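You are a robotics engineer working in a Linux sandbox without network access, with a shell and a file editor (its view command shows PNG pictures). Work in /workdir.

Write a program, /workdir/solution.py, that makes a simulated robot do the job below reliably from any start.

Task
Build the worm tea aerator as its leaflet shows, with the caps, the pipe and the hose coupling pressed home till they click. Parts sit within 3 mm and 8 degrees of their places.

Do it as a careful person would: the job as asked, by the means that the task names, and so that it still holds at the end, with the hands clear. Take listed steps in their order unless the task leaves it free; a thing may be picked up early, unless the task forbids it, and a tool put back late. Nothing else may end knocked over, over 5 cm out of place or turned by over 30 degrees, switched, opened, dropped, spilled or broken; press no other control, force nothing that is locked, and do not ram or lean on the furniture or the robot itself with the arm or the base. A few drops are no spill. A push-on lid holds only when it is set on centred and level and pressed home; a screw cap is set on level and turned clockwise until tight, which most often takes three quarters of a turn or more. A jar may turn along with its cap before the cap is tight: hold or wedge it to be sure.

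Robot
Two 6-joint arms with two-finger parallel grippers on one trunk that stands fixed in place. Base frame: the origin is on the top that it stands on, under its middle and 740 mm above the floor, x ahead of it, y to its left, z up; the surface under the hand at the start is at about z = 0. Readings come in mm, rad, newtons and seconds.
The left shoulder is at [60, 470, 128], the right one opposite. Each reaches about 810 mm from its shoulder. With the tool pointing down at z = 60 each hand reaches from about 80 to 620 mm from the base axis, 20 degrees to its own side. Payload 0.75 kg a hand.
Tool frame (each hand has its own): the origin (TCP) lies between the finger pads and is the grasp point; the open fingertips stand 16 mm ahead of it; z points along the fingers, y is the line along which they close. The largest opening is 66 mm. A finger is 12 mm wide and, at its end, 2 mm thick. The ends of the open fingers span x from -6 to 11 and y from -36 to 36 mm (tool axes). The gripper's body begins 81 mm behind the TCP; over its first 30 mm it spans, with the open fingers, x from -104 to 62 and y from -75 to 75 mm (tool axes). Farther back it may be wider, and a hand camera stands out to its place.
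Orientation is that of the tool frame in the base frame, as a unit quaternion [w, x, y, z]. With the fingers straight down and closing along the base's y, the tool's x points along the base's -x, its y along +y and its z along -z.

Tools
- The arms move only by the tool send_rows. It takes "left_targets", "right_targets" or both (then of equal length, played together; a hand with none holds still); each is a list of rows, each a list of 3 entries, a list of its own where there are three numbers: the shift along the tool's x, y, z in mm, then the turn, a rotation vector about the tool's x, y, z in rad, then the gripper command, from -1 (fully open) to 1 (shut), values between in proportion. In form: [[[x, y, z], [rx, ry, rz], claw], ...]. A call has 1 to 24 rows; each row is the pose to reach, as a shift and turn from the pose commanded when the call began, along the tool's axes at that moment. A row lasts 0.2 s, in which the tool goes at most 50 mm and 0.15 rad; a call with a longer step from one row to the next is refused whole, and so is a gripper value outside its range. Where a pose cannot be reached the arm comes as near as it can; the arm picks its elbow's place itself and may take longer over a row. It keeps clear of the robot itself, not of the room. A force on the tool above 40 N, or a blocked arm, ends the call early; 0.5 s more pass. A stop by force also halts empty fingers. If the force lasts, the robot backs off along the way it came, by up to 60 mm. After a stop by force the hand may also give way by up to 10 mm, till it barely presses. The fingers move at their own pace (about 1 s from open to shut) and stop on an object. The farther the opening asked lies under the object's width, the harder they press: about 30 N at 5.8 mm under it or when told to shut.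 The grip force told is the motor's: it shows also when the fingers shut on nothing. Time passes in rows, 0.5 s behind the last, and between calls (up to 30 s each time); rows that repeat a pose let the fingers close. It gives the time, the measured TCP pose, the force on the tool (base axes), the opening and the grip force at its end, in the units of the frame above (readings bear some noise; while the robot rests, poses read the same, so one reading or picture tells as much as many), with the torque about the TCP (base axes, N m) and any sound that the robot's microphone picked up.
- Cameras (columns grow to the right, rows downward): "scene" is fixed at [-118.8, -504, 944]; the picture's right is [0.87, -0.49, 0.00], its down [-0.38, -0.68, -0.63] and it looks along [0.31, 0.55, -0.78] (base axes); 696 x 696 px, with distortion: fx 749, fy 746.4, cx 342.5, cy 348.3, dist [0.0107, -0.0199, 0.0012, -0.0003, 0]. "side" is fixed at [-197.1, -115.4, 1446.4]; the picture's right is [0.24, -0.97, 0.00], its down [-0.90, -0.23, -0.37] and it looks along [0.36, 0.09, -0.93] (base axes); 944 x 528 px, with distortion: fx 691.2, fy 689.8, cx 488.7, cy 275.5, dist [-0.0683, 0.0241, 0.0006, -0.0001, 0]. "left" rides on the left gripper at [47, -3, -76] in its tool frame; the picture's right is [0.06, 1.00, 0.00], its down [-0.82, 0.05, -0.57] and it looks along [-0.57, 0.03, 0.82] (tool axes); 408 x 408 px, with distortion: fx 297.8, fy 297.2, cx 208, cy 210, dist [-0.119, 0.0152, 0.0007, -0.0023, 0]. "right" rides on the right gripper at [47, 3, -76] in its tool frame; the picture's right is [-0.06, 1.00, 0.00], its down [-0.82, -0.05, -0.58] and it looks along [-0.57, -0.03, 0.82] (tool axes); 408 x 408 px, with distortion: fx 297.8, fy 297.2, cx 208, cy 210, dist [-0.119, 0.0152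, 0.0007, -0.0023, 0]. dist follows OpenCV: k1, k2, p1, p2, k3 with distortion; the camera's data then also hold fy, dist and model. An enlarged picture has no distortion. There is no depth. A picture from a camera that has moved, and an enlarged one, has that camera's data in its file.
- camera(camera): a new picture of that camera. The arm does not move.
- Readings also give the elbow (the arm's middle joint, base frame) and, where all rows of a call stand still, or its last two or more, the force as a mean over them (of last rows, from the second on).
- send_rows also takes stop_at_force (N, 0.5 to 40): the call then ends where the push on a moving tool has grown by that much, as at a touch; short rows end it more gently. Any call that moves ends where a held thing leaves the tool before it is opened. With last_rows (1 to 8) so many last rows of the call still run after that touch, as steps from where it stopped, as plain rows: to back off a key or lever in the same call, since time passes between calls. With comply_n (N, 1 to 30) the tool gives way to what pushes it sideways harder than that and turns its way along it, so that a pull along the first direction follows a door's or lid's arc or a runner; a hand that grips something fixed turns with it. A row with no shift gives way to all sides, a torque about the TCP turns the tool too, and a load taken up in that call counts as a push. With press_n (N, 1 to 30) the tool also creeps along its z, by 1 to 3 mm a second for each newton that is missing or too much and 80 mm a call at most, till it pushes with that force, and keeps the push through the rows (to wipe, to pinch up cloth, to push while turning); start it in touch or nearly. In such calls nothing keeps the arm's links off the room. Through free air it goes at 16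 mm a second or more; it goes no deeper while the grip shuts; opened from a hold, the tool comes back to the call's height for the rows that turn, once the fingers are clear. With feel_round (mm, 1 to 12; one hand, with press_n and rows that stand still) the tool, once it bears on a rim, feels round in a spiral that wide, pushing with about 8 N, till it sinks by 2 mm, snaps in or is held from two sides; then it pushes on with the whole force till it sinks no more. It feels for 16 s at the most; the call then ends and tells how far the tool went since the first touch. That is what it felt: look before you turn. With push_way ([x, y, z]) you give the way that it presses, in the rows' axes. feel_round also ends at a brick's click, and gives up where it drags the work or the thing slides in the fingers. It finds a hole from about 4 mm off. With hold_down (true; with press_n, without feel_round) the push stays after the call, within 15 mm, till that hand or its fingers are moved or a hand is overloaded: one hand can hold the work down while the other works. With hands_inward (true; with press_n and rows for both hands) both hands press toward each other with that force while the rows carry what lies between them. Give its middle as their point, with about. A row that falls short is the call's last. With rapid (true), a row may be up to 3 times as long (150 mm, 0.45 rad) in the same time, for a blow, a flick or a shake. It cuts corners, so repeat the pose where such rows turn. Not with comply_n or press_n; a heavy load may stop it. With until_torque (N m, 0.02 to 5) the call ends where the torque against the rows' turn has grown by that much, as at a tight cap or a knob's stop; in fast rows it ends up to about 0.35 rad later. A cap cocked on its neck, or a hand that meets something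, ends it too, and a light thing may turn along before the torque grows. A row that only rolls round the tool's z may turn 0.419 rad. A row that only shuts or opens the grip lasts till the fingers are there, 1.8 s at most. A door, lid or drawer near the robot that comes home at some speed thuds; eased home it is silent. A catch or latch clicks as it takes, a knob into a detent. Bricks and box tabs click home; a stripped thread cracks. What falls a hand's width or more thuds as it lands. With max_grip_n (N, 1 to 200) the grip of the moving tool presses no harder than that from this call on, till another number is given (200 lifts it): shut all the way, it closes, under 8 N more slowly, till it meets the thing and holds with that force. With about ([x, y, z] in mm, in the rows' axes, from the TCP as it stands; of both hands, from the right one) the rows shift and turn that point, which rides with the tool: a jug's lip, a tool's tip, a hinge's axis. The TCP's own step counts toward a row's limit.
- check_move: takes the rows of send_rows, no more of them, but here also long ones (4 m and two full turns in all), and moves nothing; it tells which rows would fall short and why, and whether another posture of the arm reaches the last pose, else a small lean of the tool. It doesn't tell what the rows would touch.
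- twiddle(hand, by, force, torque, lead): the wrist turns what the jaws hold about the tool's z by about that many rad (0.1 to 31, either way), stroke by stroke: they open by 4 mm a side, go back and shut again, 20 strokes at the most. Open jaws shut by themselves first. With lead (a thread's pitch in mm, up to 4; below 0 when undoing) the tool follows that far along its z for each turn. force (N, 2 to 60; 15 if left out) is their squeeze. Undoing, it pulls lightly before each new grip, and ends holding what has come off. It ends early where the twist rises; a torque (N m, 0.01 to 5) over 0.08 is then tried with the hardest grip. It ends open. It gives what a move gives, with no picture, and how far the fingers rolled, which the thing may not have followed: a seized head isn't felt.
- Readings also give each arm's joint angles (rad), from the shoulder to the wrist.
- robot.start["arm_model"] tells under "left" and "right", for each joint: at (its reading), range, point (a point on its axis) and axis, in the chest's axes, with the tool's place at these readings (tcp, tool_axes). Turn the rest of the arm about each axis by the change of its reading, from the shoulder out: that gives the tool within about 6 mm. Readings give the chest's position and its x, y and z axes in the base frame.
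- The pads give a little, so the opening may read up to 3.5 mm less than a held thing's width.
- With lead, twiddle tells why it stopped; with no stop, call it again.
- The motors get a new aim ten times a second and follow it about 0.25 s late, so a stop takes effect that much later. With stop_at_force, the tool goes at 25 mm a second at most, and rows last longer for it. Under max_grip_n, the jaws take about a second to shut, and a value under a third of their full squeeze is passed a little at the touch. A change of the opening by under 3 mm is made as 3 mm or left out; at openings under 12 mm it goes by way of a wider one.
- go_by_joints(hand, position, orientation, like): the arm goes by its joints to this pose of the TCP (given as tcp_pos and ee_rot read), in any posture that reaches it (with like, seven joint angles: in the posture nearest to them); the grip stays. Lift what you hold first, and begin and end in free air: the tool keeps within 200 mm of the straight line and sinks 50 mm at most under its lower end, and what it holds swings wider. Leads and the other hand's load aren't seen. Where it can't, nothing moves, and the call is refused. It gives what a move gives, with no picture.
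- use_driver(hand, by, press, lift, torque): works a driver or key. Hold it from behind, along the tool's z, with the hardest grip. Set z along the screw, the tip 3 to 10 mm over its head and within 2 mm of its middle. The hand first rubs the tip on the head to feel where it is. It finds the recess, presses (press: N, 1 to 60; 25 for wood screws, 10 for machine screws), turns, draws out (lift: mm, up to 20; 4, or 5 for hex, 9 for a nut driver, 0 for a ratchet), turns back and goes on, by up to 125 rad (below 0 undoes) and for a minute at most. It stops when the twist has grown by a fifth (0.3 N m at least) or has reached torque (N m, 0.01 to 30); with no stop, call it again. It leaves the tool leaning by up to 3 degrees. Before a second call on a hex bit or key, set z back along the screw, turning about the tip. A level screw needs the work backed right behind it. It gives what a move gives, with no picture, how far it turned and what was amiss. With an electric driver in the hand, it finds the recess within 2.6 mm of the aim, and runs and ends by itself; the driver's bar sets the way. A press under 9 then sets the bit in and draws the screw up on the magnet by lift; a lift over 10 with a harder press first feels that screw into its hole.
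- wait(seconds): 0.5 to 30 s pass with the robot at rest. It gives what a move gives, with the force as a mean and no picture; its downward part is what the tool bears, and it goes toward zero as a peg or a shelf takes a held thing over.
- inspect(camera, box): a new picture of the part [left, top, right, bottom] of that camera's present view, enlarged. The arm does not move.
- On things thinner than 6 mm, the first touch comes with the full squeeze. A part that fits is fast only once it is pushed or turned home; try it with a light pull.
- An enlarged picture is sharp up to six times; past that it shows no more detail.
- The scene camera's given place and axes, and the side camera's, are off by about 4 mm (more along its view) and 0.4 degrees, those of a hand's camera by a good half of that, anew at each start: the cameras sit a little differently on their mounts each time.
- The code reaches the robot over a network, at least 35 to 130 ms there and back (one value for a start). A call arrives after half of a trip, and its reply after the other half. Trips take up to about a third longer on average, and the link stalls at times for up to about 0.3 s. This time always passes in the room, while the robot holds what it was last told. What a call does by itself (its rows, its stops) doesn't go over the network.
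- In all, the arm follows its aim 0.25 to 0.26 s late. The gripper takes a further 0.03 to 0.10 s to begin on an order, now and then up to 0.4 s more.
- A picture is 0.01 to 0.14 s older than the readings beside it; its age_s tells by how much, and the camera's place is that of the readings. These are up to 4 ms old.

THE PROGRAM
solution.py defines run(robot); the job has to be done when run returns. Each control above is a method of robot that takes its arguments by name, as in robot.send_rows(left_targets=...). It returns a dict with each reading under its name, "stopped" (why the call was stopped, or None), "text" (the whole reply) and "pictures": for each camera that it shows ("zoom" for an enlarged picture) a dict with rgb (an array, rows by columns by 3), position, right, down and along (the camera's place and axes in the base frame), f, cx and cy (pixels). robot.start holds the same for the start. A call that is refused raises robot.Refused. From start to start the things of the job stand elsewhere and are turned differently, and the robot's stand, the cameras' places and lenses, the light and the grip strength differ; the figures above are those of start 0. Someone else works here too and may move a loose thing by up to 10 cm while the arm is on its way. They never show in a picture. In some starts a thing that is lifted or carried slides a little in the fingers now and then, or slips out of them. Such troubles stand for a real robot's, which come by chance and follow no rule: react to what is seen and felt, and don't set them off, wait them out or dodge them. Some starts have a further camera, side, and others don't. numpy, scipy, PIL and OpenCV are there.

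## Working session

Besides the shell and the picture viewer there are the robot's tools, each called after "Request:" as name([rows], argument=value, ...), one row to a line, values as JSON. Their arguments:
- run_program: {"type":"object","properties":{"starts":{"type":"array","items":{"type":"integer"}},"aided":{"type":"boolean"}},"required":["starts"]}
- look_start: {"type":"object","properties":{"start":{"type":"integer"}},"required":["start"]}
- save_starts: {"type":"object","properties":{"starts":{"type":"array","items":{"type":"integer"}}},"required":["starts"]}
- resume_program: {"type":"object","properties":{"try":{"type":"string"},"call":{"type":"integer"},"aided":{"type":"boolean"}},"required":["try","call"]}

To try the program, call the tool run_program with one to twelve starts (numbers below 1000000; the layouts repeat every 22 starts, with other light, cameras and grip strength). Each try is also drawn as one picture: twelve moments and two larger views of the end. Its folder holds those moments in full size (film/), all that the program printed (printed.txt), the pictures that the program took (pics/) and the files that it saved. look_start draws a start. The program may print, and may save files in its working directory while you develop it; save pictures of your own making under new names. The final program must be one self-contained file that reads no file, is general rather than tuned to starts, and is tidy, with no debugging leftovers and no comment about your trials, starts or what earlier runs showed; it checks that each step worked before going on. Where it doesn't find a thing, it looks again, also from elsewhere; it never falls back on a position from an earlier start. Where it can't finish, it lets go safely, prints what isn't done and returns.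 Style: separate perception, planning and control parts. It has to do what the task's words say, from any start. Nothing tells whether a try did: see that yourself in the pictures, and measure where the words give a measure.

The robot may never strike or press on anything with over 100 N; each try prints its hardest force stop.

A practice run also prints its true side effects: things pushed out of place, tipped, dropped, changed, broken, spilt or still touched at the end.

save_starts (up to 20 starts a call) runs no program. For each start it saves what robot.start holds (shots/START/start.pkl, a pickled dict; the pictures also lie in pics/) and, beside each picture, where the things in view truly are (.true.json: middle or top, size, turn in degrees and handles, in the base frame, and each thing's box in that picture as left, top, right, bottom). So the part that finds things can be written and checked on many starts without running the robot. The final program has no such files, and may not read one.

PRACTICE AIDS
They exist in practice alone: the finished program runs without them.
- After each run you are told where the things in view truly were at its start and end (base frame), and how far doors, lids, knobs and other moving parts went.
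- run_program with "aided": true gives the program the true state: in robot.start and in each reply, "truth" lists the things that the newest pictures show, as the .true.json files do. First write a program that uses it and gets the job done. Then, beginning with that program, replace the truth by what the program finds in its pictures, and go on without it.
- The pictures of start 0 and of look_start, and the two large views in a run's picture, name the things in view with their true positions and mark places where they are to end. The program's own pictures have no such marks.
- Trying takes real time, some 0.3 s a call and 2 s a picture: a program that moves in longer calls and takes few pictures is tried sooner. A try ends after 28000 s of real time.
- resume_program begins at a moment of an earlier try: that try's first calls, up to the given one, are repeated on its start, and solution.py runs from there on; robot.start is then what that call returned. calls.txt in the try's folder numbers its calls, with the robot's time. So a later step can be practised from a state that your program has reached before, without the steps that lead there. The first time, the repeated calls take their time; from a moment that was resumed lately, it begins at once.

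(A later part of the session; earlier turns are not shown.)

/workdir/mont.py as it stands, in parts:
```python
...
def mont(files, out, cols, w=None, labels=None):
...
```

```bash
cd /workdir; cat src/a_geometry.py src/b_shapes.py
```

```text
import itertools
import math

import cv2
import numpy as np
from scipy.spatial.transform import Rotation

# ======================================================================================
# Geometry: millimetres and radians; a pose is a 4 x 4 matrix
# ======================================================================================

EX, EY, UP = np.eye(3)
DEG = math.pi / 180
norm = np.linalg.norm


def unit(v):
    v = np.asarray(v, float)
    return v / np.maximum(norm(v, axis=-1, keepdims=True), 1e-12)


def turn(vector):
    """Rotation matrix of a rotation vector."""
    return cv2.Rodrigues(np.asarray(vector, float))[0]


def turn_vector(matrix):
    return Rotation.from_matrix(matrix[:3, :3]).as_rotvec()


def pose(rotation=None, place=(0, 0, 0)):
    result = np.eye(4)
    if rotation is not None:
        result[:3, :3] = rotation
    result[:3, 3] = place
    return result


def inverse(frame):
    return pose(frame[:3, :3].T, -frame[:3, :3].T @ frame[:3, 3])


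def carry(frame, points):
    return np.asarray(points, float) @ frame[:3, :3].T + frame[:3, 3]


def shifted(frame, shift):
    return pose(frame[:3, :3], frame[:3, 3] + shift)


def nudged(frame, step):
    """The frame shifted by step[:3] and turned about its origin by step[3:], in outer axes."""
    return pose(turn(step[3:]) @ frame[:3, :3], frame[:3, 3] + step[:3])


def difference(frame, start):
    """The step that nudges start into frame."""
    return np.r_[frame[:3, 3] - start[:3, 3], turn_vector(frame[:3, :3] @ start[:3, :3].T)]


def swing(a, b):
    """Shortest rotation that takes the direction a to the direction b."""
    axis = np.cross(a, b)
    if norm(axis) < 1e-9:
        axis = np.cross(a, EX if abs(a[0]) < 0.9 else EY)
    return turn(unit(axis) * angle_between(a, b))


def angle_between(a, b):
    return math.atan2(norm(np.cross(a, b)), np.dot(a, b))


def axis_pose(place, axis=UP):
    return pose(swing(UP, unit(axis)), place)


def level(heading):
    return np.array([math.cos(heading), math.sin(heading), 0.0])


def wrap(angle):
    return (angle + math.pi) % (2 * math.pi) - math.pi


def tool_axes(heading, lean):
    """Tool pointing down, then leaning its fingers out along the heading (camera side low)."""
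    return turn(UP * heading) @ turn(-EY * lean) @ np.diag([-1.0, 1.0, -1.0])


class Kinematics:
    """One arm: waist, shoulder, elbow and a three-axis wrist. Angles have the same sense for both arms."""

    def __init__(self, model, chest):
        used = [0, 1, 3, 4, 5, 6]
        point, axis = np.array(model['point']), np.array(model['axis'])
        tcp, at = np.array(model['tcp']), np.array(model['at'])
        self.sense = np.ones(6)
        self.sense[0] = np.sign(axis[0][2])
        self.sense[3] = np.sign(axis[4] @ (point[5] - point[3]))
        self.sense[5] = np.sign(axis[6] @ (tcp - point[5]))
        self.limits = np.sort(np.array(model['range'])[used] * self.sense[:, None], axis=1)
        self.shoulder = point[1] + chest
        upper = point[3] - point[1]
        self.upper, self.fore, self.hand = norm(upper), norm(point[5] - point[3]), norm(tcp - point[5])
        self.bend = math.atan2(upper @ level(at[0] * self.sense[0]), upper[2]) - at[1]
        self.used = used

    def from_readings(self, angles):
        return np.array(angles)[self.used] * self.sense

    def to_readings(self, q):
        return [float(a) for a in np.insert(q * self.sense, 2, 0.0)]

    def chain(self, q):
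        """Tool pose, and a point and the axis of each joint."""
        waist = turn(UP * q[0])
        side = waist[:, 1]
        elbow = self.shoulder + waist @ [math.sin(q[1] + self.bend), 0, math.cos(q[1] + self.bend)] * self.upper
        fore = waist @ turn(EY * (q[1] + q[2] - math.pi / 2))
        wrist = elbow + fore[:, 0] * self.fore
        hand = fore @ turn(EX * q[3]) @ turn(EY * q[4])
        rolled = hand @ turn(EX * q[5])
        tool = pose(np.c_[-rolled[:, 2], rolled[:, 1], rolled[:, 0]], wrist + hand[:, 0] * self.hand)
        points = np.array([self.shoulder, self.shoulder, elbow, wrist, wrist, wrist])
        return tool, points, np.array([UP, side, side, fore[:, 0], hand[:, 1], hand[:, 0]])

    def tool(self, q):
        return self.chain(q)[0]

    def postures(self, tool, margin=0.05, spare=6.0):
        """All elbow-up joint angles that reach the pose, clear of the joints' ends and of full stretch."""
        reach = tool[:3, 3] - tool[:3, 2] * self.hand - self.shoulder
        span = norm(reach)
        if not 60 < span < self.upper + self.fore - spare:
            return []
        waist = math.atan2(reach[1], reach[0])
        inner = math.acos((self.upper ** 2 + self.fore ** 2 - span ** 2) / (2 * self.upper * self.fore))
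        lift = math.acos((self.upper ** 2 + span ** 2 - self.fore ** 2) / (2 * self.upper * span))
        shoulder = math.acos(reach[2] / span) - lift - self.bend
        elbow = math.pi - inner + self.bend
        fore = turn(UP * waist) @ turn(EY * (shoulder + elbow - math.pi / 2))
        m = fore.T @ np.c_[tool[:3, 2], tool[:3, 1], -tool[:3, 0]]
        pitch = math.acos(min(1.0, max(-1.0, m[0, 0])))
        first, last = math.atan2(m[1, 0], -m[2, 0]), math.atan2(m[0, 1], m[0, 2])
        both = (np.array([waist, shoulder, elbow, first, pitch, last]),
                np.array([waist, shoulder, elbow, wrap(first + math.pi), -pitch, wrap(last + math.pi)]))
        return [q for q in both if np.all(q > self.limits[:, 0] + margin) and np.all(q < self.limits[:, 1] - margin)]

    def nearest(self, tool, like, **room):
        found = self.postures(tool, **room)
        return min(found, key=lambda q: np.abs(q - like).sum()) if found else None
from a_geometry import *  # DEV


def ramp(value, zero, one):
    return np.clip((value - zero) / (one - zero), 0, 1)


# Materials by log(red / green), log(blue / green) and brightness.
PAINTS = {
    'blue': lambda a, b, v: ramp(b - a, 0.2, 0.45) * ramp(a, 0, -0.15),
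    'green': lambda a, b, v: ramp(a, -0.1, -0.3) * ramp(b, 0, -0.12),
    'orange': lambda a, b, v: ramp(a + 0.05 * b, 0.29, 0.40) * ramp(b + 0.55 * a, 0.02, -0.1),
    'red': lambda a, b, v: ramp(a, 0.3, 0.55) * ramp(b + 0.55 * a, -0.05, 0.1),
    'brass': lambda a, b, v: ramp(b + 1.2 * a, -0.2, -0.45) * ramp(a, -0.02, 0.08) * ramp(a + 0.1 * b, 0.42, 0.32),
    'black': lambda a, b, v: ramp(v, 95, 65) * ramp(np.hypot(a - 0.08, b + 0.05), 0.45, 0.25),
    'grey': lambda a, b, v: ramp(np.hypot(a - 0.05, b + 0.03), 0.4, 0.22),
}


class View:
    """One picture with its lens; `frame` is the camera's pose (right, down, along)."""

    def __init__(self, picture, frame=None):
        self.rgb = np.asarray(picture['rgb'])
        self.height, self.width = self.rgb.shape[:2]
        self.focal = np.array([picture['f'], picture.get('fy') or picture['f']], float)
        self.centre = np.array([picture['cx'], picture['cy']], float)
        dist = picture.get('dist')
        self.dist = np.zeros(5) if dist is None else np.array(dist, float)
        u, _, vt = np.linalg.svd(np.c_[picture['right'], picture['down'], picture['along']])
        self.told = pose(u @ vt, picture['position'])
        self.frame = self.told if frame is None else frame
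        self.tone = cv2.GaussianBlur(self.rgb.astype(np.float32), (0, 0), 0.8)
        self.covered = np.zeros((self.height, self.width), np.float32)
        self.paints = {}

    @property
    def eye(self):
        return self.frame[:3, 3]

    def local(self, points):
        return (np.asarray(points, float) - self.eye) @ self.frame[:3, :3]

    def pixels(self, points):
        local = self.local(points)
        flat = np.clip(local[..., :2] / np.maximum(local[..., 2:], 1.0), -1.2, 1.2)
        x, y = flat[..., 0], flat[..., 1]
        k1, k2, p1, p2, k3 = self.dist
        r2 = x * x + y * y
        gain = 1 + r2 * (k1 + r2 * (k2 + r2 * k3))
        bent = np.stack([x * gain + 2 * p1 * x * y + p2 * (r2 + 2 * x * x),
                         y * gain + p1 * (r2 + 2 * y * y) + 2 * p2 * x * y], -1)
        return bent * self.focal + self.centre

    def rays(self, pixels):
        flat = (np.asarray(pixels, float).reshape(-1, 1, 2) - self.centre) / self.focal
        flat = cv2.undistortPoints(flat, np.eye(3), self.dist).reshape(-1, 2)
        return unit(np.c_[flat, np.ones(len(flat))]) @ self.frame[:3, :3].T

    def at_height(self, pixels, z):
        rays = self.rays(pixels)
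        return self.eye + rays * ((z - self.eye[2]) / np.minimum(rays[:, 2:], -1e-3))

    def shows(self, points, border=2.0):
        px = self.pixels(points)
        return ((self.local(points)[..., 2] > 10) & (px[..., 0] > border) & (px[..., 1] > border)
                & (px[..., 0] < self.width - 1 - border) & (px[..., 1] < self.height - 1 - border))

    def paint(self, name):
        """How much each pixel looks like a material, from 0 to 1."""
        if name not in self.paints:
            logs = np.log(self.tone + 4)
            warm, cool = logs[..., 0] - logs[..., 1] - 0.05, logs[..., 2] - logs[..., 1] + 0.09
            self.paints[name] = PAINTS[name](warm, cool, self.tone.max(2)).astype(np.float32)
        return self.paints[name]

    def scale(self, point):
        """Pixels to the millimetre at a point."""
        return self.focal[0] / max(self.local(point)[2], 10.0)


def sample(image, pixels):
    pixels = np.asarray(pixels, np.float32)
    return cv2.remap(image, pixels[..., 0], pixels[..., 1], cv2.INTER_LINEAR, borderMode=cv2.BORDER_REPLICATE)


class Shape:
    """Turned solids with parallel axes: (x, y, paint, profile), the (radius, z) profile going out, up and in."""

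    def __init__(self, *solids):
        self.solids = [(x, y, np.array(profile, float)) for x, y, _, profile in solids]
        self.paints = [solid[2] for solid in solids]
        rings, walls, tubes = [], [], []
        for index, (x, y, profile) in enumerate(self.solids):
            ahead = np.roll(profile, -1, 0) - profile
            normals = unit(np.c_[ahead[:, 1], -ahead[:, 0]])
            for i, (r, z) in enumerate(profile):
                before, after = normals[i - 1], normals[i]
                if r > 0:
                    rings.append([x, y, r, z, *before, *after, before[0] * after[1] - before[1] * after[0], index])
                if after[0] > 0.3 and ahead[i, 1] > 1.2:
                    walls.append([x, y, r, z, *(profile[i] + ahead[i]), *after, index])
            heights = np.unique(profile[:, 1])
            for low, high in zip(heights, heights[1:]):
                spans = [(a, b) for a, b in zip(profile, profile + ahead) if min(a[1], b[1]) <= low and max(a[1], b[1]) >= high]
                radii = sorted(sorted(np.interp([low, high], *np.array(sorted([a, b], key=lambda p: p[1])).T[::-1]))
                               for a, b in spans)
                tubes += [[x, y, inner[1], outer[0], low, high] for inner, outer in zip(radii[::2], radii[1::2])]
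        self.rings, self.walls, self.tubes = np.array(rings), np.array(walls), np.array(tubes)

    def blocks(self, points, eye, slack=0.15):
        """Which points does the shape hide from the eye? Both are given in the shape's frame."""
        x, y, inner, outer, low, high = self.tubes.T
        way = unit(eye - points)
        length = norm(eye - points, axis=1)[:, None]
        climb = np.where(np.abs(way[:, 2:]) < 1e-9, 1e-9, way[:, 2:])
        t0, t1 = (low - points[:, 2:]) / climb, (high - points[:, 2:]) / climb
        start, end = np.maximum(np.minimum(t0, t1), 0), np.minimum(np.maximum(t0, t1), length)
        dx, dy = points[:, :1] - x, points[:, 1:2] - y
        a = np.maximum(way[:, :1] ** 2 + way[:, 1:2] ** 2, 1e-12)
        middle = -(dx * way[:, :1] + dy * way[:, 1:2]) / a
        miss = dx * dx + dy * dy - middle * middle * a

        def within(radius):
            half = np.sqrt(np.maximum(radius ** 2 - miss, 0) / a)
            return np.maximum(np.minimum(end, middle + half) - np.maximum(start, middle - half), 0)
        return (within(outer - slack) - within(np.where(inner > 0, inner + slack, 0))).sum(1) > 0.4

    def edges(self, eye, spacing):
        """Visible edge points, their tangents and outward normals, whether they are outlines, and their solid."""
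        counts = np.clip((2 * math.pi * self.rings[:, 2] / spacing).astype(int), 10, 120)
        ring = np.repeat(self.rings, counts, 0)
        angle = np.concatenate([np.arange(n) * 2 * math.pi / n for n in counts])
        radial = np.c_[np.cos(angle), np.sin(angle), np.zeros(len(angle))]
        points = ring[:, [0, 1, 3]] + radial * ring[:, 2:3]
        first, second = radial * ring[:, 4:5] + UP * ring[:, 5:6], radial * ring[:, 6:7] + UP * ring[:, 7:8]
        sight = unit(eye - points)
        facing = np.c_[(first * sight).sum(1), (second * sight).sum(1)]
        outline = (facing.min(1) < 0) & (ring[:, 8] > 0)
        keep = outline & (facing.max(1) > 0) | (facing.min(1) > 0.12) & (np.abs(ring[:, 8]) > 0.6)
        found = [np.c_[points, np.cross(UP, radial), unit(first + second), outline, ring[:, 9]][keep]]
        for x, y, r0, z0, r1, z1, nr, nz, index in self.walls:
            cosine = (r0 - nz * (eye[2] - z0) / nr) / max(math.hypot(eye[0] - x, eye[1] - y), 1e-6)
            if abs(cosine) < 0.98:
                count = min(max(int((z1 - z0) / spacing), 1), 60)
                share = (np.arange(count)[:, None] + 0.5) / count
                for side in (-1, 1):
                    out = level(math.atan2(eye[1] - y, eye[0] - x) + side * math.acos(cosine))
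                    along = out * (r1 - r0) + UP * (z1 - z0)
                    rest = np.r_[unit(along), out * nr + UP * nz, 1, index]
                    found.append(np.c_[np.array([x, y, z0]) + out * r0 + share * along, np.tile(rest, (count, 1))])
        found = np.concatenate(found)
        found = found[~self.blocks(found[:, :3] + found[:, 6:9] * 0.1, eye)]
        return found[:, :3], found[:, 3:6], found[:, 6:9], found[:, 9] > 0, found[:, 10].astype(int)
```

```bash
cd /workdir; cat src/c_fit.py src/d_parts.py src/e_gripper.py
```

```text
from b_shapes import *  # DEV


class Edges:
    """A shape's edges in a view, each matched to the best colour step across it within `span` pixels."""

    def __init__(self, view, shape, frame, span, others=(), spacing=4.0):
        eye = carry(inverse(frame), view.eye)
        points, tangents, normals, outline, solid = shape.edges(eye, spacing / view.scale(frame[:3, 3]))
        world = carry(frame, points)
        px = view.pixels(world)
        keep = view.shows(world, 3)
        if keep.any():
            keep &= sample(view.covered, px[None])[0] < 0.5
        for other, place in others:
            back = inverse(place)
            keep &= ~other.blocks(carry(back, world), carry(back, view.eye), slack=-0.6)
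        self.view, self.count = view, int(keep.sum())
        self.points, self.outline, self.solid, px = points[keep], outline[keep], solid[keep], px[keep]
        if not self.count:
            return
        world = world[keep]
        along = unit(view.pixels(world + 0.1 * tangents[keep] @ frame[:3, :3].T) - px)
        across = np.c_[along[:, 1], -along[:, 0]]
        outward = view.pixels(world + 0.1 * normals[keep] @ frame[:3, :3].T) - px
        self.across = across * np.where((across * outward).sum(1) < 0, -1, 1)[:, None]
        step = max(0.5, span / 12)
        gap = math.ceil(2.5 / step)
        offsets = np.arange(-math.ceil(span / step) - gap, math.ceil(span / step) + gap + 1) * step
        line = px[:, None] + self.across[:, None] * offsets[:, None]
        tone = sum(sample(view.tone, line + along[:, None] * k) for k in (-1.5, 0, 1.5)) / 3
        half = math.ceil(1 / step)
        change = norm(np.roll(tone, -half, 1) - np.roll(tone, half, 1), axis=2)[:, gap:-gap]
        contrast = change / (tone.mean(2)[:, gap:-gap] + 40)
        merit = contrast / (contrast + 0.08)
        self.bare = np.zeros(self.count, bool)
        for name in set(shape.paints):
            rows = np.array([paint == name for paint in shape.paints])[self.solid]
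            if rows.any():
                paint = sample(view.paint(name), line[rows])
                inside, outside = paint[:, :-2 * gap], paint[:, 2 * gap:]
                fits = np.where(self.outline[rows, None], (0.1 + 0.9 * inside) * (1 - 0.4 * outside),
                                0.1 + 0.5 * np.maximum(inside, outside))
                merit[rows] *= fits if name != 'grey' else 0.15 + 0.6 * inside
        merit *= sample(view.covered, line)[:, gap:-gap] < 0.5
        offsets = offsets[gap:-gap]
        peak = (change[:, 1:-1] >= change[:, :-2]) & (change[:, 1:-1] > change[:, 2:])
        best = np.argmax(peak * merit[:, 1:-1] * np.exp(-(offsets[1:-1] / span) ** 2), 1) + 1
        row = np.arange(self.count)
        a, b, c = change[row, best - 1], change[row, best], change[row, best + 1]
        self.offset = offsets[best] + step * np.clip(0.5 * (a - c) / np.minimum(a - 2 * b + c, -1e-6), -1, 1)
        self.merit = merit[row, best] * peak[row, best - 1]
        self.found = px + self.across * self.offset[:, None]

    def equations(self, frame, tolerance):
        """Weighted normal equations for a nudge of the frame."""
        view = self.view
        world = carry(frame, self.points)
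        miss = ((self.found - view.pixels(world)) * self.across).sum(1)
        local = view.local(world)
        pull = self.across * view.focal / local[:, 2:]
        pull = np.c_[pull, -(pull * local[:, :2]).sum(1) / local[:, 2]] @ view.frame[:3, :3].T
        slopes = np.c_[pull, np.cross(world - frame[:3, 3], pull)]
        weight = self.merit ** 2 / (1 + (miss / tolerance) ** 2) ** 2
        return slopes.T @ (slopes * weight[:, None]), slopes.T @ (miss * weight)

    def support(self, tolerance=1.2):
        return np.minimum(self.merit / 0.35, 1) * np.exp(-(self.offset / tolerance) ** 2)


class Fit:
    """A shape's pose, fitted to its edges in one or more views."""

    def __init__(self, views, shape, frame, spans=(10, 6, 4, 2.5, 2), belief=None, others=()):
        """`belief` is what is known beforehand: a pose and the 6 x 6 weight of a nudge from it."""
        centre, firmness = belief or (frame, np.diag([1 / 30 ** 2] * 3 + [1 / 0.5 ** 2] * 3))
        self.weight = np.zeros((6, 6))
        for span in spans:
            matches = [Edges(view, shape, frame, span, others) for view in views]
            for tolerance in (span, span / 1.6, span / 2.5):
                parts = [m.equations(frame, tolerance) for m in matches if m.count]
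                trust = 4 / span ** 2
                self.weight = trust * sum((p[0] for p in parts), np.zeros((6, 6)))
                pull = trust * sum((p[1] for p in parts), np.zeros(6)) + firmness @ difference(centre, frame)
                frame = nudged(frame, np.linalg.solve(self.weight + firmness, pull))
        self.frame, self.seen_from = frame, views[0].frame
        self.matches = [m for m in (Edges(view, shape, frame, 2.5, others) for view in views) if m.count]
        self.count = sum(m.count for m in self.matches)
        self.support = sum(m.support().sum() for m in self.matches)
        self.score = self.support / (self.count + 3)


def silhouette(view, shape, frame, solids=None):
    """Mask of the pixels that the shape's solids cover, holes included."""
    mask = np.zeros((view.height, view.width), np.uint8)
    angle = np.linspace(0, 2 * math.pi, 24, endpoint=False)
    circle = np.c_[np.cos(angle), np.sin(angle), np.zeros(24)]
    for index, (x, y, profile) in enumerate(shape.solids):
        if solids is None or index in solids:
            rings = carry(frame, np.array([x, y, 0]) + circle * profile[:, None, :1] + UP * profile[:, None, 1:])
            if view.local(rings)[..., 2].min() > 5:
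                px = (view.pixels(rings) * 8).round().astype(np.int32)
                for i in range(len(px)):
                    cv2.fillConvexPoly(mask, cv2.convexHull(np.r_[px[i - 1], px[i]]), 1, cv2.LINE_8, 3)
    return mask


def slide(view, shape, frame, reach):
    """Shift the shape across the picture, by up to `reach` pixels, to where its colours match best."""
    total = np.zeros((2 * reach + 1, 2 * reach + 1), np.float32)
    whole = silhouette(view, shape, frame, [i for i, paint in enumerate(shape.paints) if paint != 'grey'])
    for name in set(shape.paints) - {'grey'}:
        mask = silhouette(view, shape, frame, [i for i, paint in enumerate(shape.paints) if paint == name])
        rim = cv2.dilate(mask, np.ones((9, 9), np.uint8)) > whole
        if mask.any():
            template = (mask - 0.6 * rim * mask.sum() / max(rim.sum(), 1)).astype(np.float32)
            paint = view.paint(name) * (1 - view.covered)
            total += cv2.matchTemplate(np.pad(paint, reach), template, cv2.TM_CCORR)
    offsets = np.arange(-reach, reach + 1) / reach
    total *= np.exp(-0.3 * (offsets[:, None] ** 2 + offsets ** 2))
    if total.max() <= 0:
        return frame
    row, column = np.unravel_index(np.argmax(total), total.shape)
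    middle = view.pixels(frame[:3, 3]) if view.shows(frame[:3, 3]) else np.array([view.width, view.height]) / 2
    before, after = view.rays([middle, middle + [column - reach, row - reach]])
    rotation = swing(before, after)
    return pose(rotation, view.eye - rotation @ view.eye) @ frame
from c_fit import *  # DEV


def ring(inner, outer, height):
    return [(inner, -height / 2), (outer, -height / 2), (outer, height / 2), (inner, height / 2)]


DECK, POST_TOP, SOCKET_TOP = 22.0, 89.0, 40.0
POSTS = [70.7 * level(k * math.pi / 2) for k in range(4)]
BASE = Shape(*[(x, y, 'brass', [(0, DECK), (5, DECK), (5, POST_TOP - 2.75), (3.5, POST_TOP), (0, POST_TOP)])
               for x, y, _ in POSTS],
             (0, 0, 'grey', [(8.35, DECK), (16, DECK), (16, SOCKET_TOP), (8.35, SOCKET_TOP)]))
from d_parts import *  # DEV

WIDE_OPEN = 66.0


class FingerEdges:
    """The fingers' outline as their camera sees it, in the tool frame; fits like a Shape."""
    paints = ['black']
    lines = (((6, 0, 15.5), (-1.7, 0, 15.6), (0, -1, 0), 6),
             ((-2.5, 0.2, 13.5), (-20, 5.1, -35), (0, -1, 0), 40),
             ((8.4, 3.0, 14), (15.25, 17.5, -20), (0.8, 0.4, 0.4), 25))

    def __init__(self, gap):
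        found = []
        for start, end, normal, count in self.lines:
            points = np.linspace(start, end, count + 2)[1:-1] + EY * gap / 2
            half = np.c_[points, np.tile(np.r_[unit(np.subtract(end, start)), normal], (count, 1))]
            found += [half, half * np.tile([1, -1, 1], 3)]
        self.found = np.concatenate(found)

    def edges(self, eye, spacing):
        count = len(self.found)
        return self.found[:, :3], self.found[:, 3:6], self.found[:, 6:], np.ones(count, bool), np.zeros(count, int)


def cover_fingers(view, tool, gap):
    """Mark the pixels that the camera's own fingers hide."""
    blade = [(6, 0, 15.7), (-1.7, 0, 15.7), (8, 2.2, 16), (-1.7, 2.2, 16), (-26, 6.8, -52), (21, 29, -45), (25, 3, -47)]
    knuckle = [(x, t, z) for x, z in ((10, -47), (26, -46), (32, -54), (32, -64), (0, -70)) for t in (2.5, 30)]
    mask = np.zeros((view.height, view.width), np.uint8)
    for piece, side in itertools.product((blade, knuckle), (1, -1)):
        corners = carry(tool, (np.array(piece) + EY * gap / 2) * [1, side, 1])
        local = view.local(corners)
        hull = corners[cv2.convexHull((local[:, :2] / local[:, 2:]).astype(np.float32), returnPoints=False)[:, 0]]
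        border = np.concatenate([np.linspace(a, b, 12) for a, b in zip(hull, np.roll(hull, -1, 0))])
        cv2.fillPoly(mask, [view.pixels(border).round().astype(np.int32)], 1)
    margin = 2 * int(1.5 + 0.35 * view.scale(tool[:3, 3])) + 1
    view.covered = cv2.dilate(mask, np.ones((margin, margin), np.uint8)).astype(np.float32)


def finger_balls():
    """Balls (x, y, z, radius) that fill one finger, y counted from its inner face."""
    balls = []
    for z in (15, 12.5, 9.5, 6, 2, -3, -9, -16, -24, -33, -43, -55, -68):
        back = 16 - z
        radius = min(1.1 + 0.17 * back, 13)
        low, high = max(-2.7 - 0.36 * back, -27) + radius, min(6.8 + 0.33 * back, 32) - radius
        balls += [(x, radius + 0.05 * back, z, radius) for x in np.linspace(low, high, 4)]
    return np.array(balls)


FINGER_BALLS = finger_balls()
BODY_BALLS = np.array(
    [(x, y, -95, 15) for x in (-12, 12) for y in np.linspace(-62, 62, 8)]                   # rail
    + [(53, 0, -84, 13), (35, 0, -92, 10)]                                                  # camera in use
    + [(x, y, z, 15) for x, z in ((-92, -107), (-72, -115), (-94, -118), (-50, -122)) for y in (-10, 10)]
    + [(0, 0, z, 37) for z in (-130, -160, -195)], float)


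def hand_balls(gap):
    finger = FINGER_BALLS + [0, gap / 2, 0, 0]
    return np.r_[finger, finger * [1, -1, 1, 1], BODY_BALLS]


class Block:
    """An obstacle: a box, or with two half sizes a cylinder along the frame's z; `margin` is kept from it."""

    def __init__(self, frame, half, margin=0.0):
        self.back, self.half, self.margin = inverse(frame), np.array(half, float), margin
        self.middle, self.size = frame[:3, 3], norm(half) + margin

    def distance(self, points):
        local = np.abs(carry(self.back, points))
        if len(self.half) == 2:
            local = np.stack([np.hypot(local[..., 0], local[..., 1]), local[..., 2]], -1)
        beyond = local - self.half
        return norm(np.maximum(beyond, 0), axis=-1) + np.minimum(beyond.max(-1), 0) - self.margin


def column(x, y, radius, top, margin=0.0, foot=0.0):
    return Block(pose(None, (x, y, (foot + top) / 2)), (radius, (top - foot) / 2), margin)


def clearance(points, radii, blocks, enough=25.0):
    """Least room around each set of balls (the last axis but one), counted up to `enough`."""
    least = np.full(points.shape[:-1], enough)
    low, high = points.reshape(-1, 3).min(0), points.reshape(-1, 3).max(0)
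    for block in blocks:
        reach = block.size + radii + enough
        if norm(np.clip(block.middle, low, high) - block.middle) < reach.max():
            near = ((points - block.middle) ** 2).sum(-1) < reach ** 2
            room = block.distance(points[near]) - np.broadcast_to(radii, near.shape)[near]
            least[near] = np.minimum(least[near], room)
    return least.min(-1)


def placed(frames, balls):
    """Centres of the balls for each of several frames."""
    frames = np.asarray(frames)
    return np.einsum('nij,mj->nmi', frames[:, :3, :3], balls[:, :3]) + frames[:, None, :3, 3]
```

```bash
cd /workdir; cat src/f_arm.py src/g_calibrate.py; cat src/devtrace.py dv.py meas.py 2>/dev/null; cat solution.py
```

```text
from e_gripper import *  # DEV
from devtrace import *  # DEV


class Trouble(Exception):
    """A step did not go as planned; the scene has to be looked at anew."""


class Bump(Trouble):
    pass


class Slip(Trouble):
    pass


class Arm:
    """One arm: its readings corrected by calibration, moves that allow for joint friction, and its camera."""

    def __init__(self, robot, side):
        self.robot, self.side = robot, side
        self.kinematics = Kinematics(robot.start['arm_model'][side], np.array(robot.start['chest position']))
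        self.errors = np.zeros(9)            # joint zero offsets, then the flex of shoulder, elbow and wrist
        self.told_mounts = []
        self.mount_error = np.eye(4)
        self.lag_trim = np.zeros((2, 6))
        self.claw = -1.0
        self.take(robot.start)
        self.commanded = self.read_tool
        self.note_mount(View(robot.start['pictures'][side]))

    # ---- state

    def take(self, reply):
        w, x, y, z = reply[self.side + '_ee_rot']
        self.read_tool = pose(Rotation.from_quat([x, y, z, w]).as_matrix(), reply[self.side + '_tcp_pos'])
        self.read_q = self.angles_of(self.read_tool, self.kinematics.from_readings(reply[self.side + '_joint angles']))
        self.gap = reply[self.side + '_finger_gap']
        self.force = np.array(reply[self.side + '_wrist_force'])

    def angles_of(self, tool, q):
        """Joint angles near q that give this tool pose."""
        scale = np.array([1, 1, 1, 100, 100, 100])
        for _ in range(2):
            now, points, axes = self.kinematics.chain(q)
            slopes = np.c_[np.cross(axes, now[:3, 3] - points), axes].T * scale[:, None]
            q = q + np.linalg.solve(slopes.T @ slopes + 100 * np.eye(6), slopes.T @ (difference(tool, now) * scale))
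        return q

    def loads(self, q):
        """Gravity's torque on each joint in N m, from rough link masses."""
        tool, points, axes = self.kinematics.chain(q)
        centres = np.array([points[1] + 0.7 * (points[2] - points[1]), points[2] + 0.4 * (points[3] - points[2]),
                            points[2] + 0.85 * (points[3] - points[2]), *carry(tool, [(0, 0, -155), (-22, 0, -100)])])
        weights = np.triu(np.ones((6, 5)), -1) * [0.8, 0.8, 0.32, 0.4, 0.6] * 9.81e-3
        return (np.cross(axes, weights @ centres - points * weights.sum(1, keepdims=True)) @ -UP)

    def correction(self, q, errors=None):
        """True joint angles less read ones."""
        errors = self.errors if errors is None else errors
        flex = np.array([0, errors[6], errors[7], errors[8], errors[8], errors[8]])
        return errors[:6] + flex * self.loads(q)

    @property
    def q(self):
        return self.read_q + self.correction(self.read_q)

    @property
    def tool(self):
        return self.kinematics.tool(self.q)

    # ---- camera

    def note_mount(self, view):
        self.told_mounts.append(difference(inverse(self.read_tool) @ view.told, np.eye(4)))
        self.told_mount = nudged(np.eye(4), np.median(self.told_mounts, axis=0))

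    @property
    def mount(self):
        return self.mount_error @ self.told_mount

    def camera_pose(self, read_q, errors=None):
        return self.kinematics.tool(read_q + self.correction(read_q, errors)) @ self.mount

    def look(self, at=None):
        """A picture from the hand; with `at`, enlarged to hold these points."""
        box = None if at is None else self.zoom_box(at)
        if box is None:
            view = View(self.robot.camera(camera=self.side)['pictures'][self.side])
        else:
            view = View(self.robot.inspect(camera=self.side, box=box)['pictures']['zoom'])
        if len(self.told_mounts) < 25:
            self.note_mount(view)
        view.read_q, view.gap = self.angles_of(view.told @ inverse(self.told_mount), self.read_q), self.gap
        return self.place_view(view)

    def place_view(self, view):
        view.frame = self.camera_pose(view.read_q)
        view.tool = view.frame @ inverse(self.mount)
        cover_fingers(view, view.tool, view.gap)
        return view

    def lens(self, tool=None):
        """The camera as it would stand with the tool at this pose."""
        if not hasattr(self, 'start_view'):
            self.start_view = View(self.robot.start['pictures'][self.side])
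        self.start_view.frame = (self.tool if tool is None else tool) @ self.mount
        return self.start_view

    def zoom_box(self, points):
        lens = self.lens()
        px = np.clip(lens.pixels(points), 0, [lens.width, lens.height])
        size = max(np.ptp(px, axis=0).max() + 16, lens.width / 6)
        if size > 0.85 * min(lens.width, lens.height):
            return None
        corner = np.clip((px.min(0) + px.max(0) - size) / 2, 0, [lens.width - size, lens.height - size])
        return [int(c) for c in (*corner, *(corner + size))]

    # ---- motion

    def lags(self, q):
        """How far the command leads each joint while it moves up (first row) or down."""
        load = self.loads(q)
        both = np.array([[0.12, 0.12, -0.07, 0.13, 0.12, 0.2], [-0.12, -0.22, -0.85, -0.15, -0.25, -0.2]])
        both[:, 1] += -0.12 * load[1] + np.array([0.065, -0.065]) * abs(load[1])
        both[:, 2] += np.array([-0.03, -0.12]) * (load[2] - 4.7)
        both[:, 3] -= 0.35 * load[3]
        return both * DEG + self.lag_trim

    def aim(self, q, going):
        """The pose to command for the true joint angles q; `going` is each joint's direction, from -1 to 1."""
        up, down = self.lags(q)
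        return self.kinematics.tool(q - self.correction(q) + (up + down) / 2 + going * (up - down) / 2)

    def call(self, name, **arguments):
        try:
            reply = getattr(self.robot, name)(**arguments)
        except self.robot.Refused as refusal:
            raise Trouble(f'{name} refused: {refusal}')
        self.take(reply)
        self.text = reply['text']
        trace(self, name, reply)  # DEV
        if reply['stopped']:
            self.commanded = self.read_tool
            raise (Bump if 'force' in reply['stopped'] or 'block' in reply['stopped'] else Slip)(reply['stopped'])
        return reply

    def send(self, aims, **options):
        """Play commanded poses as rows, adding rows where a step would be too long."""
        rows, last = [], self.commanded
        for aim in aims:
            step = difference(aim, last)
            count = int(max(norm(step[:3]) / 48, norm(step[3:]) / 0.145)) + 1
            rows += [nudged(last, step * (k + 1) / count) for k in range(count)]
            last = aim
        while rows:
            back = inverse(self.commanded)
            count = min(len(rows), 20)
            moves = [back @ row for row in rows[:count]]
            targets = [[move[:3, 3].tolist(), turn_vector(move).tolist(), self.claw] for move in moves]
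            self.call('send_rows', **{self.side + '_targets': targets}, **options)
            self.commanded, rows = rows[count - 1], rows[count:]

    def follow(self, path, pace=35.0, hold=2):
        """Pass through true joint angles at `pace` mm a row, then ease the motors into their dead band."""
        aims, last, going = [], self.q, np.zeros(6)
        for q in path:
            step = difference(self.kinematics.tool(q), self.kinematics.tool(last))
            count = int(max(norm(step[:3]), np.abs(q - last).max() * 330, norm(step[3:]) * 280) / pace) + 1
            going = np.clip(going + (q - last) / (0.04 * DEG), -1, 1)
            aims += [self.aim(last + (q - last) * (k + 1) / count, going) for k in range(count)]
            last = q
        self.send(aims + aims[-1:] * hold + [self.aim(last, going * 0.3)])

    def jump(self, q):
        """Go by the joints; used where rows would pass the wrist's singularity."""
        aim = self.aim(q, np.sign(q - self.q))
        x, y, z, w = Rotation.from_matrix(aim[:3, :3]).as_quat().tolist()
        self.call('go_by_joints', hand=self.side, position=aim[:3, 3].tolist(), orientation=[w, x, y, z],
                  like=self.kinematics.to_readings(q))
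        self.commanded = aim

    def travel(self, path):
        """Follow a planned route of joint angles."""
        smooth, last = [], self.q
        for q in path:
            if min(q[4] * np.sign(last[4]), abs(last[4])) < 0.2:
                if smooth:
                    self.follow(smooth)
                self.jump(q)
                smooth = []
            else:
                smooth.append(q)
            last = q
        if smooth:
            self.follow(smooth)

    def straight(self, tool, spacing=12.0):
        """Joint angles along the straight way to a tool pose."""
        start, q = self.tool, self.q
        step = difference(tool, start)
        count = int(max(norm(step[:3]), 150 * norm(step[3:])) / spacing) + 1
        path = []
        for k in range(count):
            q = self.kinematics.nearest(nudged(start, step * (k + 1) / count), q, margin=0.05, spare=1.0)
            if q is None:
                raise Trouble('the straight way leaves the reach')
            path.append(q)
        return path

    def line(self, tool, pace=13.0):
        self.follow(self.straight(tool, min(pace * 0.95, 12.0)), pace)

    def set_gap(self, gap, **options):
        self.claw = float(np.clip(1 - 2 * gap / WIDE_OPEN, -1, 1))
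        self.send([self.commanded], **options)
from f_arm import *  # DEV


def firmness(place, tilt, axes=np.eye(3)):
    """6 x 6 weight of a nudge from standard deviations in mm and rad along the given axes."""
    weight = np.zeros((6, 6))
    weight[:3, :3] = axes @ np.diag(np.broadcast_to(place, 3) ** -2.0) @ axes.T
    weight[3:, 3:] = axes @ np.diag(np.broadcast_to(tilt, 3) ** -2.0) @ axes.T
    return weight


def measure_mount(arm, views):
    """Where the camera sits on the hand, from the outline of the open fingers."""
    for view in views:
        view.frame, view.covered = arm.told_mount, np.zeros_like(view.covered)
    fit = Fit(views, FingerEdges(WIDE_OPEN), np.eye(4), spans=(25, 18, 12, 8, 5, 3, 2, 2),
              belief=(np.eye(4), firmness(2.5, 0.003)))
    if fit.score > 0.6:
        arm.mount_error = inverse(fit.frame)
    for view in views:
        arm.place_view(view)
    return fit.score


def search_base(view):
    """The base's pose anywhere before the robot: four brass posts on a square."""
    brass = cv2.GaussianBlur(view.paint('brass') * (1 - view.covered), (0, 0), 1.5)
    step = 2.0
    x, y = np.meshgrid(np.arange(100, 620, step), np.arange(-300, 300, step), indexing='ij')
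    evidence = np.zeros(x.shape, np.float32)
    for z in np.linspace(DECK + 8, POST_TOP - 8, 6):
        points = np.stack([x, y, np.full(x.shape, z)], -1)
        evidence += sample(brass, view.pixels(points)) * view.shows(points) / 6
    evidence = np.clip(evidence - cv2.blur(evidence, (13, 13)), 0, 0.45)
    evidence = cv2.GaussianBlur(cv2.dilate(evidence, np.ones((5, 5), np.uint8)), (0, 0), 1.5)
    best = (0, None)
    for heading in np.arange(0, 90, 3) * DEG:
        shifts = np.round(np.array(POSTS) @ turn(UP * heading).T / step).astype(int)
        total = sum(np.roll(evidence, (-dx, -dy), (0, 1)) for dx, dy, _ in shifts)
        cell = np.unravel_index(np.argmax(total), total.shape)
        if total[cell] > best[0]:
            best = (total[cell], pose(turn(UP * heading), (x[cell], y[cell], 0)))
    return None if best[1] is None else fit_base(view, best[1], reach=6)


def fit_base(view, guess, reach=40):
    fit = Fit([view], BASE, slide(view, BASE, guess, reach), spans=(10, 8, 6, 4, 2.5, 2, 2))
    return fit if fit.score > 0.5 and fit.count > 60 else None


def calibrate(arms, sightings, base):
    """Joint errors of the arms and the base's pose that agree with all sightings (arm, view, fit) of the base."""
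    spread = np.r_[np.array([0.8, 0.6, 0.6, 2.0, 2.0, 2.0]) * DEG, np.array([0.03, 0.05, 0.4]) * DEG]
    spread = np.r_[np.tile(spread, len(arms)), 30, 30, 0.3]
    roots = [np.linalg.cholesky(np.linalg.inv(np.linalg.inv(fit.weight / 4 + 1e-6 * np.eye(6))
                                              + np.diag([0.3 ** 2] * 3 + [0.0015 ** 2] * 3))).T for _, _, fit in sightings]

    def base_of(values):
        return nudged(base, np.r_[values[-3:-1], 0, 0, 0, values[-1]])

    def misses(scaled):
        values, rows = scaled * spread, []
        for (arm, view, fit), root in zip(sightings, roots):
            camera = arm.camera_pose(view.read_q, values[9 * arms.index(arm):][:9])
            rows.append(root @ difference(fit.seen_from @ inverse(camera) @ base_of(values), fit.frame))
        return np.array(rows)

    scaled = np.zeros(len(spread))
    for round_ in range(5):
        miss = misses(scaled)
        trust = (1 if round_ < 2 else 1 / np.sqrt(1 + (miss ** 2).sum(1, keepdims=True) / 16)) * np.ones(miss.shape)
        slopes = np.array([((misses(scaled + e * 1e-3) - miss) * trust).ravel() * 1e3 for e in np.eye(len(spread))]).T
        scaled -= np.linalg.solve(slopes.T @ slopes + np.eye(len(spread)), slopes.T @ (miss * trust).ravel() + scaled)
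    for index, arm in enumerate(arms):
        arm.errors = (scaled * spread)[9 * index:][:9]
    return base_of(scaled * spread), norm(misses(scaled), axis=1)
import pickle,time
LOG=[]
KNOWN=('left_','right_','time_s','chest','left joints','right joints')
def trace(arm,name,reply):
    extra=[l for l in reply['text'].split('\n') if not l.startswith(KNOWN)]
    if extra: print('   [%s %s t=%s] %s'%(arm.side,name,reply.get('time_s'),' | '.join(extra)))
"""dev helpers"""
import sys,glob,json,pickle,os
import numpy as np, cv2
from PIL import Image
np.set_printoptions(precision=2,suppress=True,linewidth=170)
def loadpic(f):
    f=f[:-4] if f.endswith('.png') else f
    d=json.load(open(f+'.json')); d['rgb']=np.array(Image.open(f+'.png').convert('RGB')); return d
def truth(s):
    T={}
    for f in glob.glob(f'/workdir/shots/{s%22}/pics/*.true.json'):
        for t in json.load(open(f))['things']: T[(t['name'],tuple(t['centre']))]=t
    return list(T.values())
def start(s): return pickle.load(open(f'/workdir/shots/{s}/start.pkl','rb'))
from mont import mont
import sys; sys.path.insert(0,'/workdir/src')
from dv import *
from d_parts import *
from scipy.optimize import least_squares
def draw(view,shape,T,img=None,up=1,col=(0,255,0)):
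    if img is None: img=cv2.resize(view.rgb,None,fx=up,fy=up,interpolation=cv2.INTER_CUBIC) if up!=1 else view.rgb.copy()
    P,Tn,N,o,idx=shape.edges(carry(inverse(T),view.eye),5/view.scale(T[:3,3])/up)
    for (u,v),oo in zip((view.pixels(carry(T,P))+.5)*up-.5,o):
        cv2.circle(img,(int(round(u*16)),int(round(v*16))),8,col if oo else (255,0,255),-1,cv2.LINE_AA,4)
    return img
def search(view,shape,T,rng,sp=4):
    P,Tn,N,o,idx=shape.edges(carry(inverse(T),view.eye),sp/view.scale(T[:3,3]))
    W=carry(T,P); ok=view.shows(W,4); W=W[ok]; Tn=Tn[ok]@T[:3,:3].T
    px=view.pixels(W); t=unit(view.pixels(W+Tn*.1)-px); n=np.c_[t[:,1],-t[:,0]]
    s=np.arange(-rng-1,rng+1.01,.5)
    L=sum(sample(view.tone,px[:,None]+n[:,None]*s[None,:,None]+t[:,None]*k) for k in(-1.5,0,1.5))/3
    g=norm(L[:,2:]-L[:,:-2],axis=2); s=s[1:-1]
    k=np.argmax(g[:,1:-1]*np.exp(-.5*(s[1:-1]/rng)**2),1)+1; i=np.arange(len(k))
    a,b,c=g[i,k-1],g[i,k],g[i,k+1]; good=(b>=a)&(b>=c)&(b>1.5)
    off=s[k]+.25*(a-c)/np.minimum(a-2*b+c,-1e-6)
    return (px+n*off[:,None])[good], n[good], b[good]
def fitdims(items,x0,rngs=(12,8,5,3,2,2),prior=None):
    """items(x)-> list of (view,shape,T)"""
    from scipy.spatial import cKDTree
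    x=np.array(x0,float)
    for rng in rngs:
        obs=[search(v,s,T,rng) for v,s,T in items(x)]
        def res(xx):
            out=[]
            for (v,s,T),(q,n,b) in zip(items(xx),obs):
                P,Tn,*_=s.edges(carry(inverse(T),v.eye),2/v.scale(T[:3,3]))
                W=carry(T,P); px=v.pixels(W); t=unit(v.pixels(W+Tn@T[:3,:3].T*.1)-px)
                m=np.c_[t[:,1],-t[:,0]]
                d,j=cKDTree(np.c_[px,np.abs(m)*10]).query(np.c_[q,np.abs(n)*10])
                out.append(((q-px[j])*m[j]).sum(1)*np.sign((m[j]*n).sum(1))*np.minimum(b/5,1))
            if prior is not None: out.append((xx-x0)*prior)
            return np.concatenate(out)
        def jac(xx):
            return np.array([(res(xx+e*.1)-res(xx-e*.1))/.2 for e in np.eye(len(xx))]).T
        r=least_squares(res,x,jac,loss='cauchy',f_scale=rng/4,max_nfev=4); x=r.x
    return x,np.median(np.abs(r.fun))
import sys; sys.path.insert(0,'/workdir/src')
import pickle
from b_shapes import *
def quat(R):
    q=Rotation.from_matrix(R[:3,:3]).as_quat(); return [float(a) for a in (q[3],q[0],q[1],q[2])]
def run(robot):
    s=robot.start; rng=np.random.default_rng(1); log=[]; pics=[]
    Ks={h:Kinematics(s['arm_model'][h],np.array([0,0,128.])) for h in('left','right')}
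    cmd={}
    def go(h,T):
        try:
            r=robot.go_by_joints(hand=h,position=T[:3,3].tolist(),orientation=quat(T)); cmd[h]=T
            return r
        except robot.Refused as e:
            print('refused',h,T[:3,3],e)
            d=difference(T,cmd[h]); n=int(max(norm(d[:3])/30,norm(d[3:])/.12))+1
            r=rows(h,[nudged(cmd[h],d*(i+1)/n) for i in range(n)]); print(r['stopped']); return r
    def rows(h,Ts,g=-1,**k):
        R=[]
        for T in Ts:
            D=inverse(cmd[h])@T; R.append([D[:3,3].tolist(),turn_vector(D).tolist(),g])
        cmd[h]=Ts[-1]
        return robot.send_rows(**{h+'_targets':R},**k)
    robot.send_rows(right_targets=[[[0,0,-40*i],[0,0,0],-1] for i in (1,2,3)])
    h='left'; K=Ks[h]
    for T0 in (pose(tool_axes(-1.0,.55),[340,20,170]),pose(tool_axes(-.2,.3),[300,420,130])):
        r=go(h,T0); q0=K.postures(T0)[0]; log.append(('go',q0,r))
        for w in (.5,1,3): log.append(('wait',q0,robot.wait(seconds=w)))
        q=q0.copy()
        for i in range(40):
            q=q0+.7*(q-q0)+rng.normal(0,1,6)*np.array([.4,.8,.7,.7,.7,.7])*DEG
            log.append(('rows',q,rows(h,[K.tool(q)]*(1 if i<20 else 3))))
            if i%4==0: log.append(('wait',q,robot.wait(seconds=1)))
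    go(h,pose(tool_axes(-.9,.3),[300,250,300]))
    for hh,T in (('left',pose(tool_axes(-1.57,-.3),[190,190,130])),('right',pose(tool_axes(1.57,-.3),[150,-160,170]))):
        if hh=='right': go(hh,pose(tool_axes(1.57,-.3),[170,-160,300]))
        go(hh,T)
        for g in (-1,-.3,.3,1):
            r=rows(hh,[T]*2,g); r=robot.wait(seconds=.5)
            pics.append((hh,r,robot.camera(camera=hh)['pictures'][hh]))
            if g in(-1,1): pics.append((hh,r,robot.inspect(camera=hh,box=[80,80,330,330])['pictures']['zoom']))
        rows(hh,[T]*2,-1)
        go(hh,shifted(T,[20,0,170])); hh=='left' and go(hh,pose(tool_axes(0,0),[300,330,280]))
    go('right',pose(tool_axes(1.3,1.0),[250,-130,300]))
    for T in (pose(tool_axes(0,0),[300,150,240]),pose(tool_axes(-1.57,0),[300,200,240]),pose(tool_axes(-.8,1.2),[330,150,300])):
        r=go('left',T); r=robot.wait(seconds=.5)
        pics.append(('g',r,robot.camera(camera='right')['pictures']['right']))
        c=View(s['pictures']['scene']).pixels(carry(T,[0,0,-90]))
        pics.append(('g',r,robot.inspect(camera='scene',box=[max(0,int(c[0]-110)),max(0,int(c[1]-110)),int(c[0]+110),int(c[1]+110)])['pictures']['zoom']))
    pickle.dump(dict(log=log,start=s,pics=pics),open('log.pkl','wb'))
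```

View /workdir/start0/pics/000_scene.png

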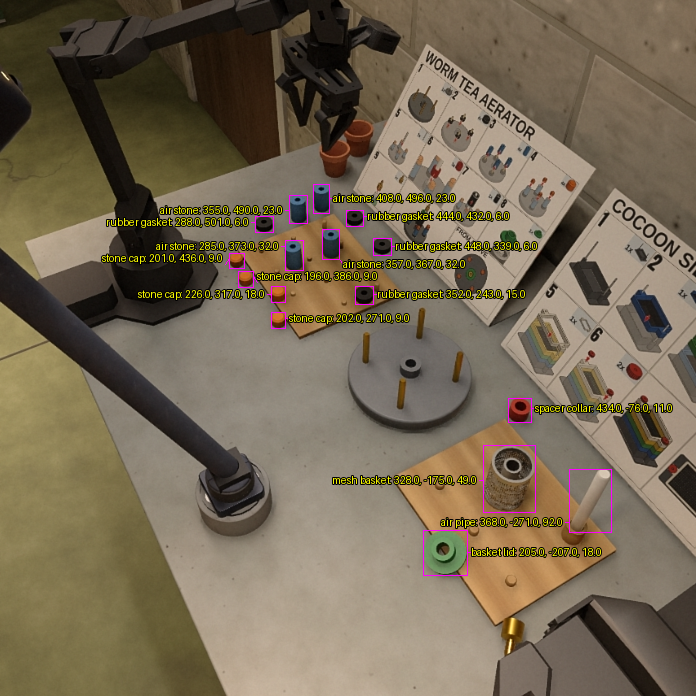

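```bash
cd /workdir; ls runs/002_start0/pics | head -80; cat shots/0/pics/000_scene.true.json | head -c 2500; cat mont.py
```

```text
000_left.json
000_left.png
000_right.json
000_right.png
000_scene.json
000_scene.png
000_side.json
000_side.png
001_zoom.json
001_zoom.png
002_zoom.json
002_zoom.png
003_zoom.json
003_zoom.png
004_zoom.json
004_zoom.png
005_zoom.json
005_zoom.png
006_zoom.json
006_zoom.png
007_zoom.json
007_zoom.png
008_zoom.json
008_zoom.png
009_zoom.json
009_zoom.png
010_zoom.json
010_zoom.png
011_zoom.json
011_zoom.png
012_zoom.json
012_zoom.png
013_zoom.json
013_zoom.png
014_zoom.json
014_zoom.png
015_zoom.json
015_zoom.png
016_zoom.json
016_zoom.png
017_zoom.json
017_zoom.png
{"time_s": 0.0, "things": [{"name": "rubber gasket", "centre": [288.0, 501.0, 6.0], "size": [32.0, 32.0, 12.0], "yaw": -148.0, "tilt": 0, "foot_top_z": [0.0, 12.0], "box": [255, 216, 273, 232]}, {"name": "air stone", "centre": [408.0, 496.0, 23.0], "size": [29.0, 29.0, 45.0], "yaw": 101.0, "tilt": 0, "foot_top_z": [0.0, 45.0], "box": [313, 184, 329, 213]}, {"name": "rubber gasket", "centre": [448.0, 339.0, 6.0], "size": [32.0, 32.0, 12.0], "yaw": 68.0, "tilt": 0, "foot_top_z": [0.0, 12.0], "box": [373, 238, 391, 255]}, {"name": "air stone", "centre": [357.0, 367.0, 32.0], "size": [29.0, 29.0, 45.0], "yaw": -16.0, "tilt": 0, "foot_top_z": [9.0, 54.0], "box": [322, 229, 339, 259]}, {"name": "rubber gasket", "centre": [444.0, 432.0, 6.0], "size": [32.0, 32.0, 12.0], "yaw": 148.0, "tilt": 0, "foot_top_z": [0.0, 12.0], "box": [346, 210, 363, 226]}, {"name": "air stone", "centre": [355.0, 490.0, 23.0], "size": [29.0, 29.0, 45.0], "yaw": -20.0, "tilt": 0, "foot_top_z": [0.0, 45.0], "box": [289, 195, 307, 223]}, {"name": "rubber gasket", "centre": [352.0, 243.0, 15.0], "size": [32.0, 32.0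, 12.0], "yaw": -11.0, "tilt": 0, "foot_top_z": [9.0, 21.0], "box": [355, 286, 373, 304]}, {"name": "air stone", "centre": [285.0, 373.0, 32.0], "size": [29.0, 29.0, 45.0], "yaw": -68.0, "tilt": 0, "foot_top_z": [9.0, 54.0], "box": [285, 240, 303, 270]}, {"name": "spacer collar", "centre": [434.0, -76.0, 11.0], "size": [30.0, 30.0, 22.0], "yaw": 46.0, "tilt": 0, "foot_top_z": [0.0, 22.0], "box": [508, 398, 531, 422]}, {"name": "mesh basket", "centre": [328.0, -175.0, 49.0], "size": [56.0, 56.0, 80.0], "yaw": -157.0, "tilt": 0, "foot_top_z": [9.0, 89.0], "box": [483, 445, 535, 512]}, {"name": "basket lid", "centre": [205.0, -207.0, 18.0], "size": [57.0, 57.0, 20.0], "yaw": -79.0, "tilt": 19, "foot_top_z": [-2.0, 39.0], "box": [423, 530, 467, 575]}, {"name": "stone cap", "centre": [201.0, 436.0, 9.0], "size": [24.0, 24.0, 17.0], "yaw": -139.0, "tilt": 0, "foot_top_z": [0.0, 17.0], "box": [229, 253, 244, 268]}, {"name": "stone cap", "centre": [196.0, 386.0, 9.0], "size": [24.0, 24.0, 17.0], "yaw": -156.0, "tilt": 0, "foot_top_z": [0.0, 17.0], "box": [238, 271, 253, 287]}, {"name": "stone cap", "centre": [202.0, 271.0, 9.0], "size": [24.0, 24.0, 17.0], "yaw": 20.0, "tilt": 0, "foot_top_z": [0.0, 17.0], "box": [271, 312, 285, 328]}, {"name": "stone cap", "centre": [226.0, 317.0, 18.0], "size": [24.0, 24.0, 17.0], "yaw": 77.0, "tilt": 0, "foot_top_z": [9.0, 26.0], "box": [271, 286, 285,import sys
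from PIL import Image, ImageDraw
def mont(files, out, cols, w=None, labels=None):
    ims=[Image.open(f).convert('RGB') if isinstance(f,str) else Image.fromarray(f) for f in files]
    if w: ims=[i.resize((w,int(i.height*w/i.width)), Image.LANCZOS) for i in ims]
    W=max(i.width for i in ims);H=max(i.height for i in ims)
    rows=(len(ims)+cols-1)//cols
    M=Image.new('RGB',(W*cols,H*rows))
    for k,i in enumerate(ims):
        M.paste(i,((k%cols)*W,(k//cols)*H))
        lab = labels[k] if labels else (files[k][-28:] if isinstance(files[k],str) else str(k))
        ImageDraw.Draw(M).text(((k%cols)*W+3,(k//cols)*H+3),lab,fill=(255,255,0))
    M.save(out)
if __name__=='__main__':
    mont(sys.argv[4:],sys.argv[1],int(sys.argv[2]),int(sys.argv[3]) or None)
```

```bash
cd /workdir; python -c "
from mont import mont
import glob
fs=sorted(glob.glob('runs/002_start0/pics/0*_zoom.png'))
print(len(fs))
mont(fs,'tmp/m.png',6,230,labels=[f[-12:-9] for f in fs])"
```

```text
17
```

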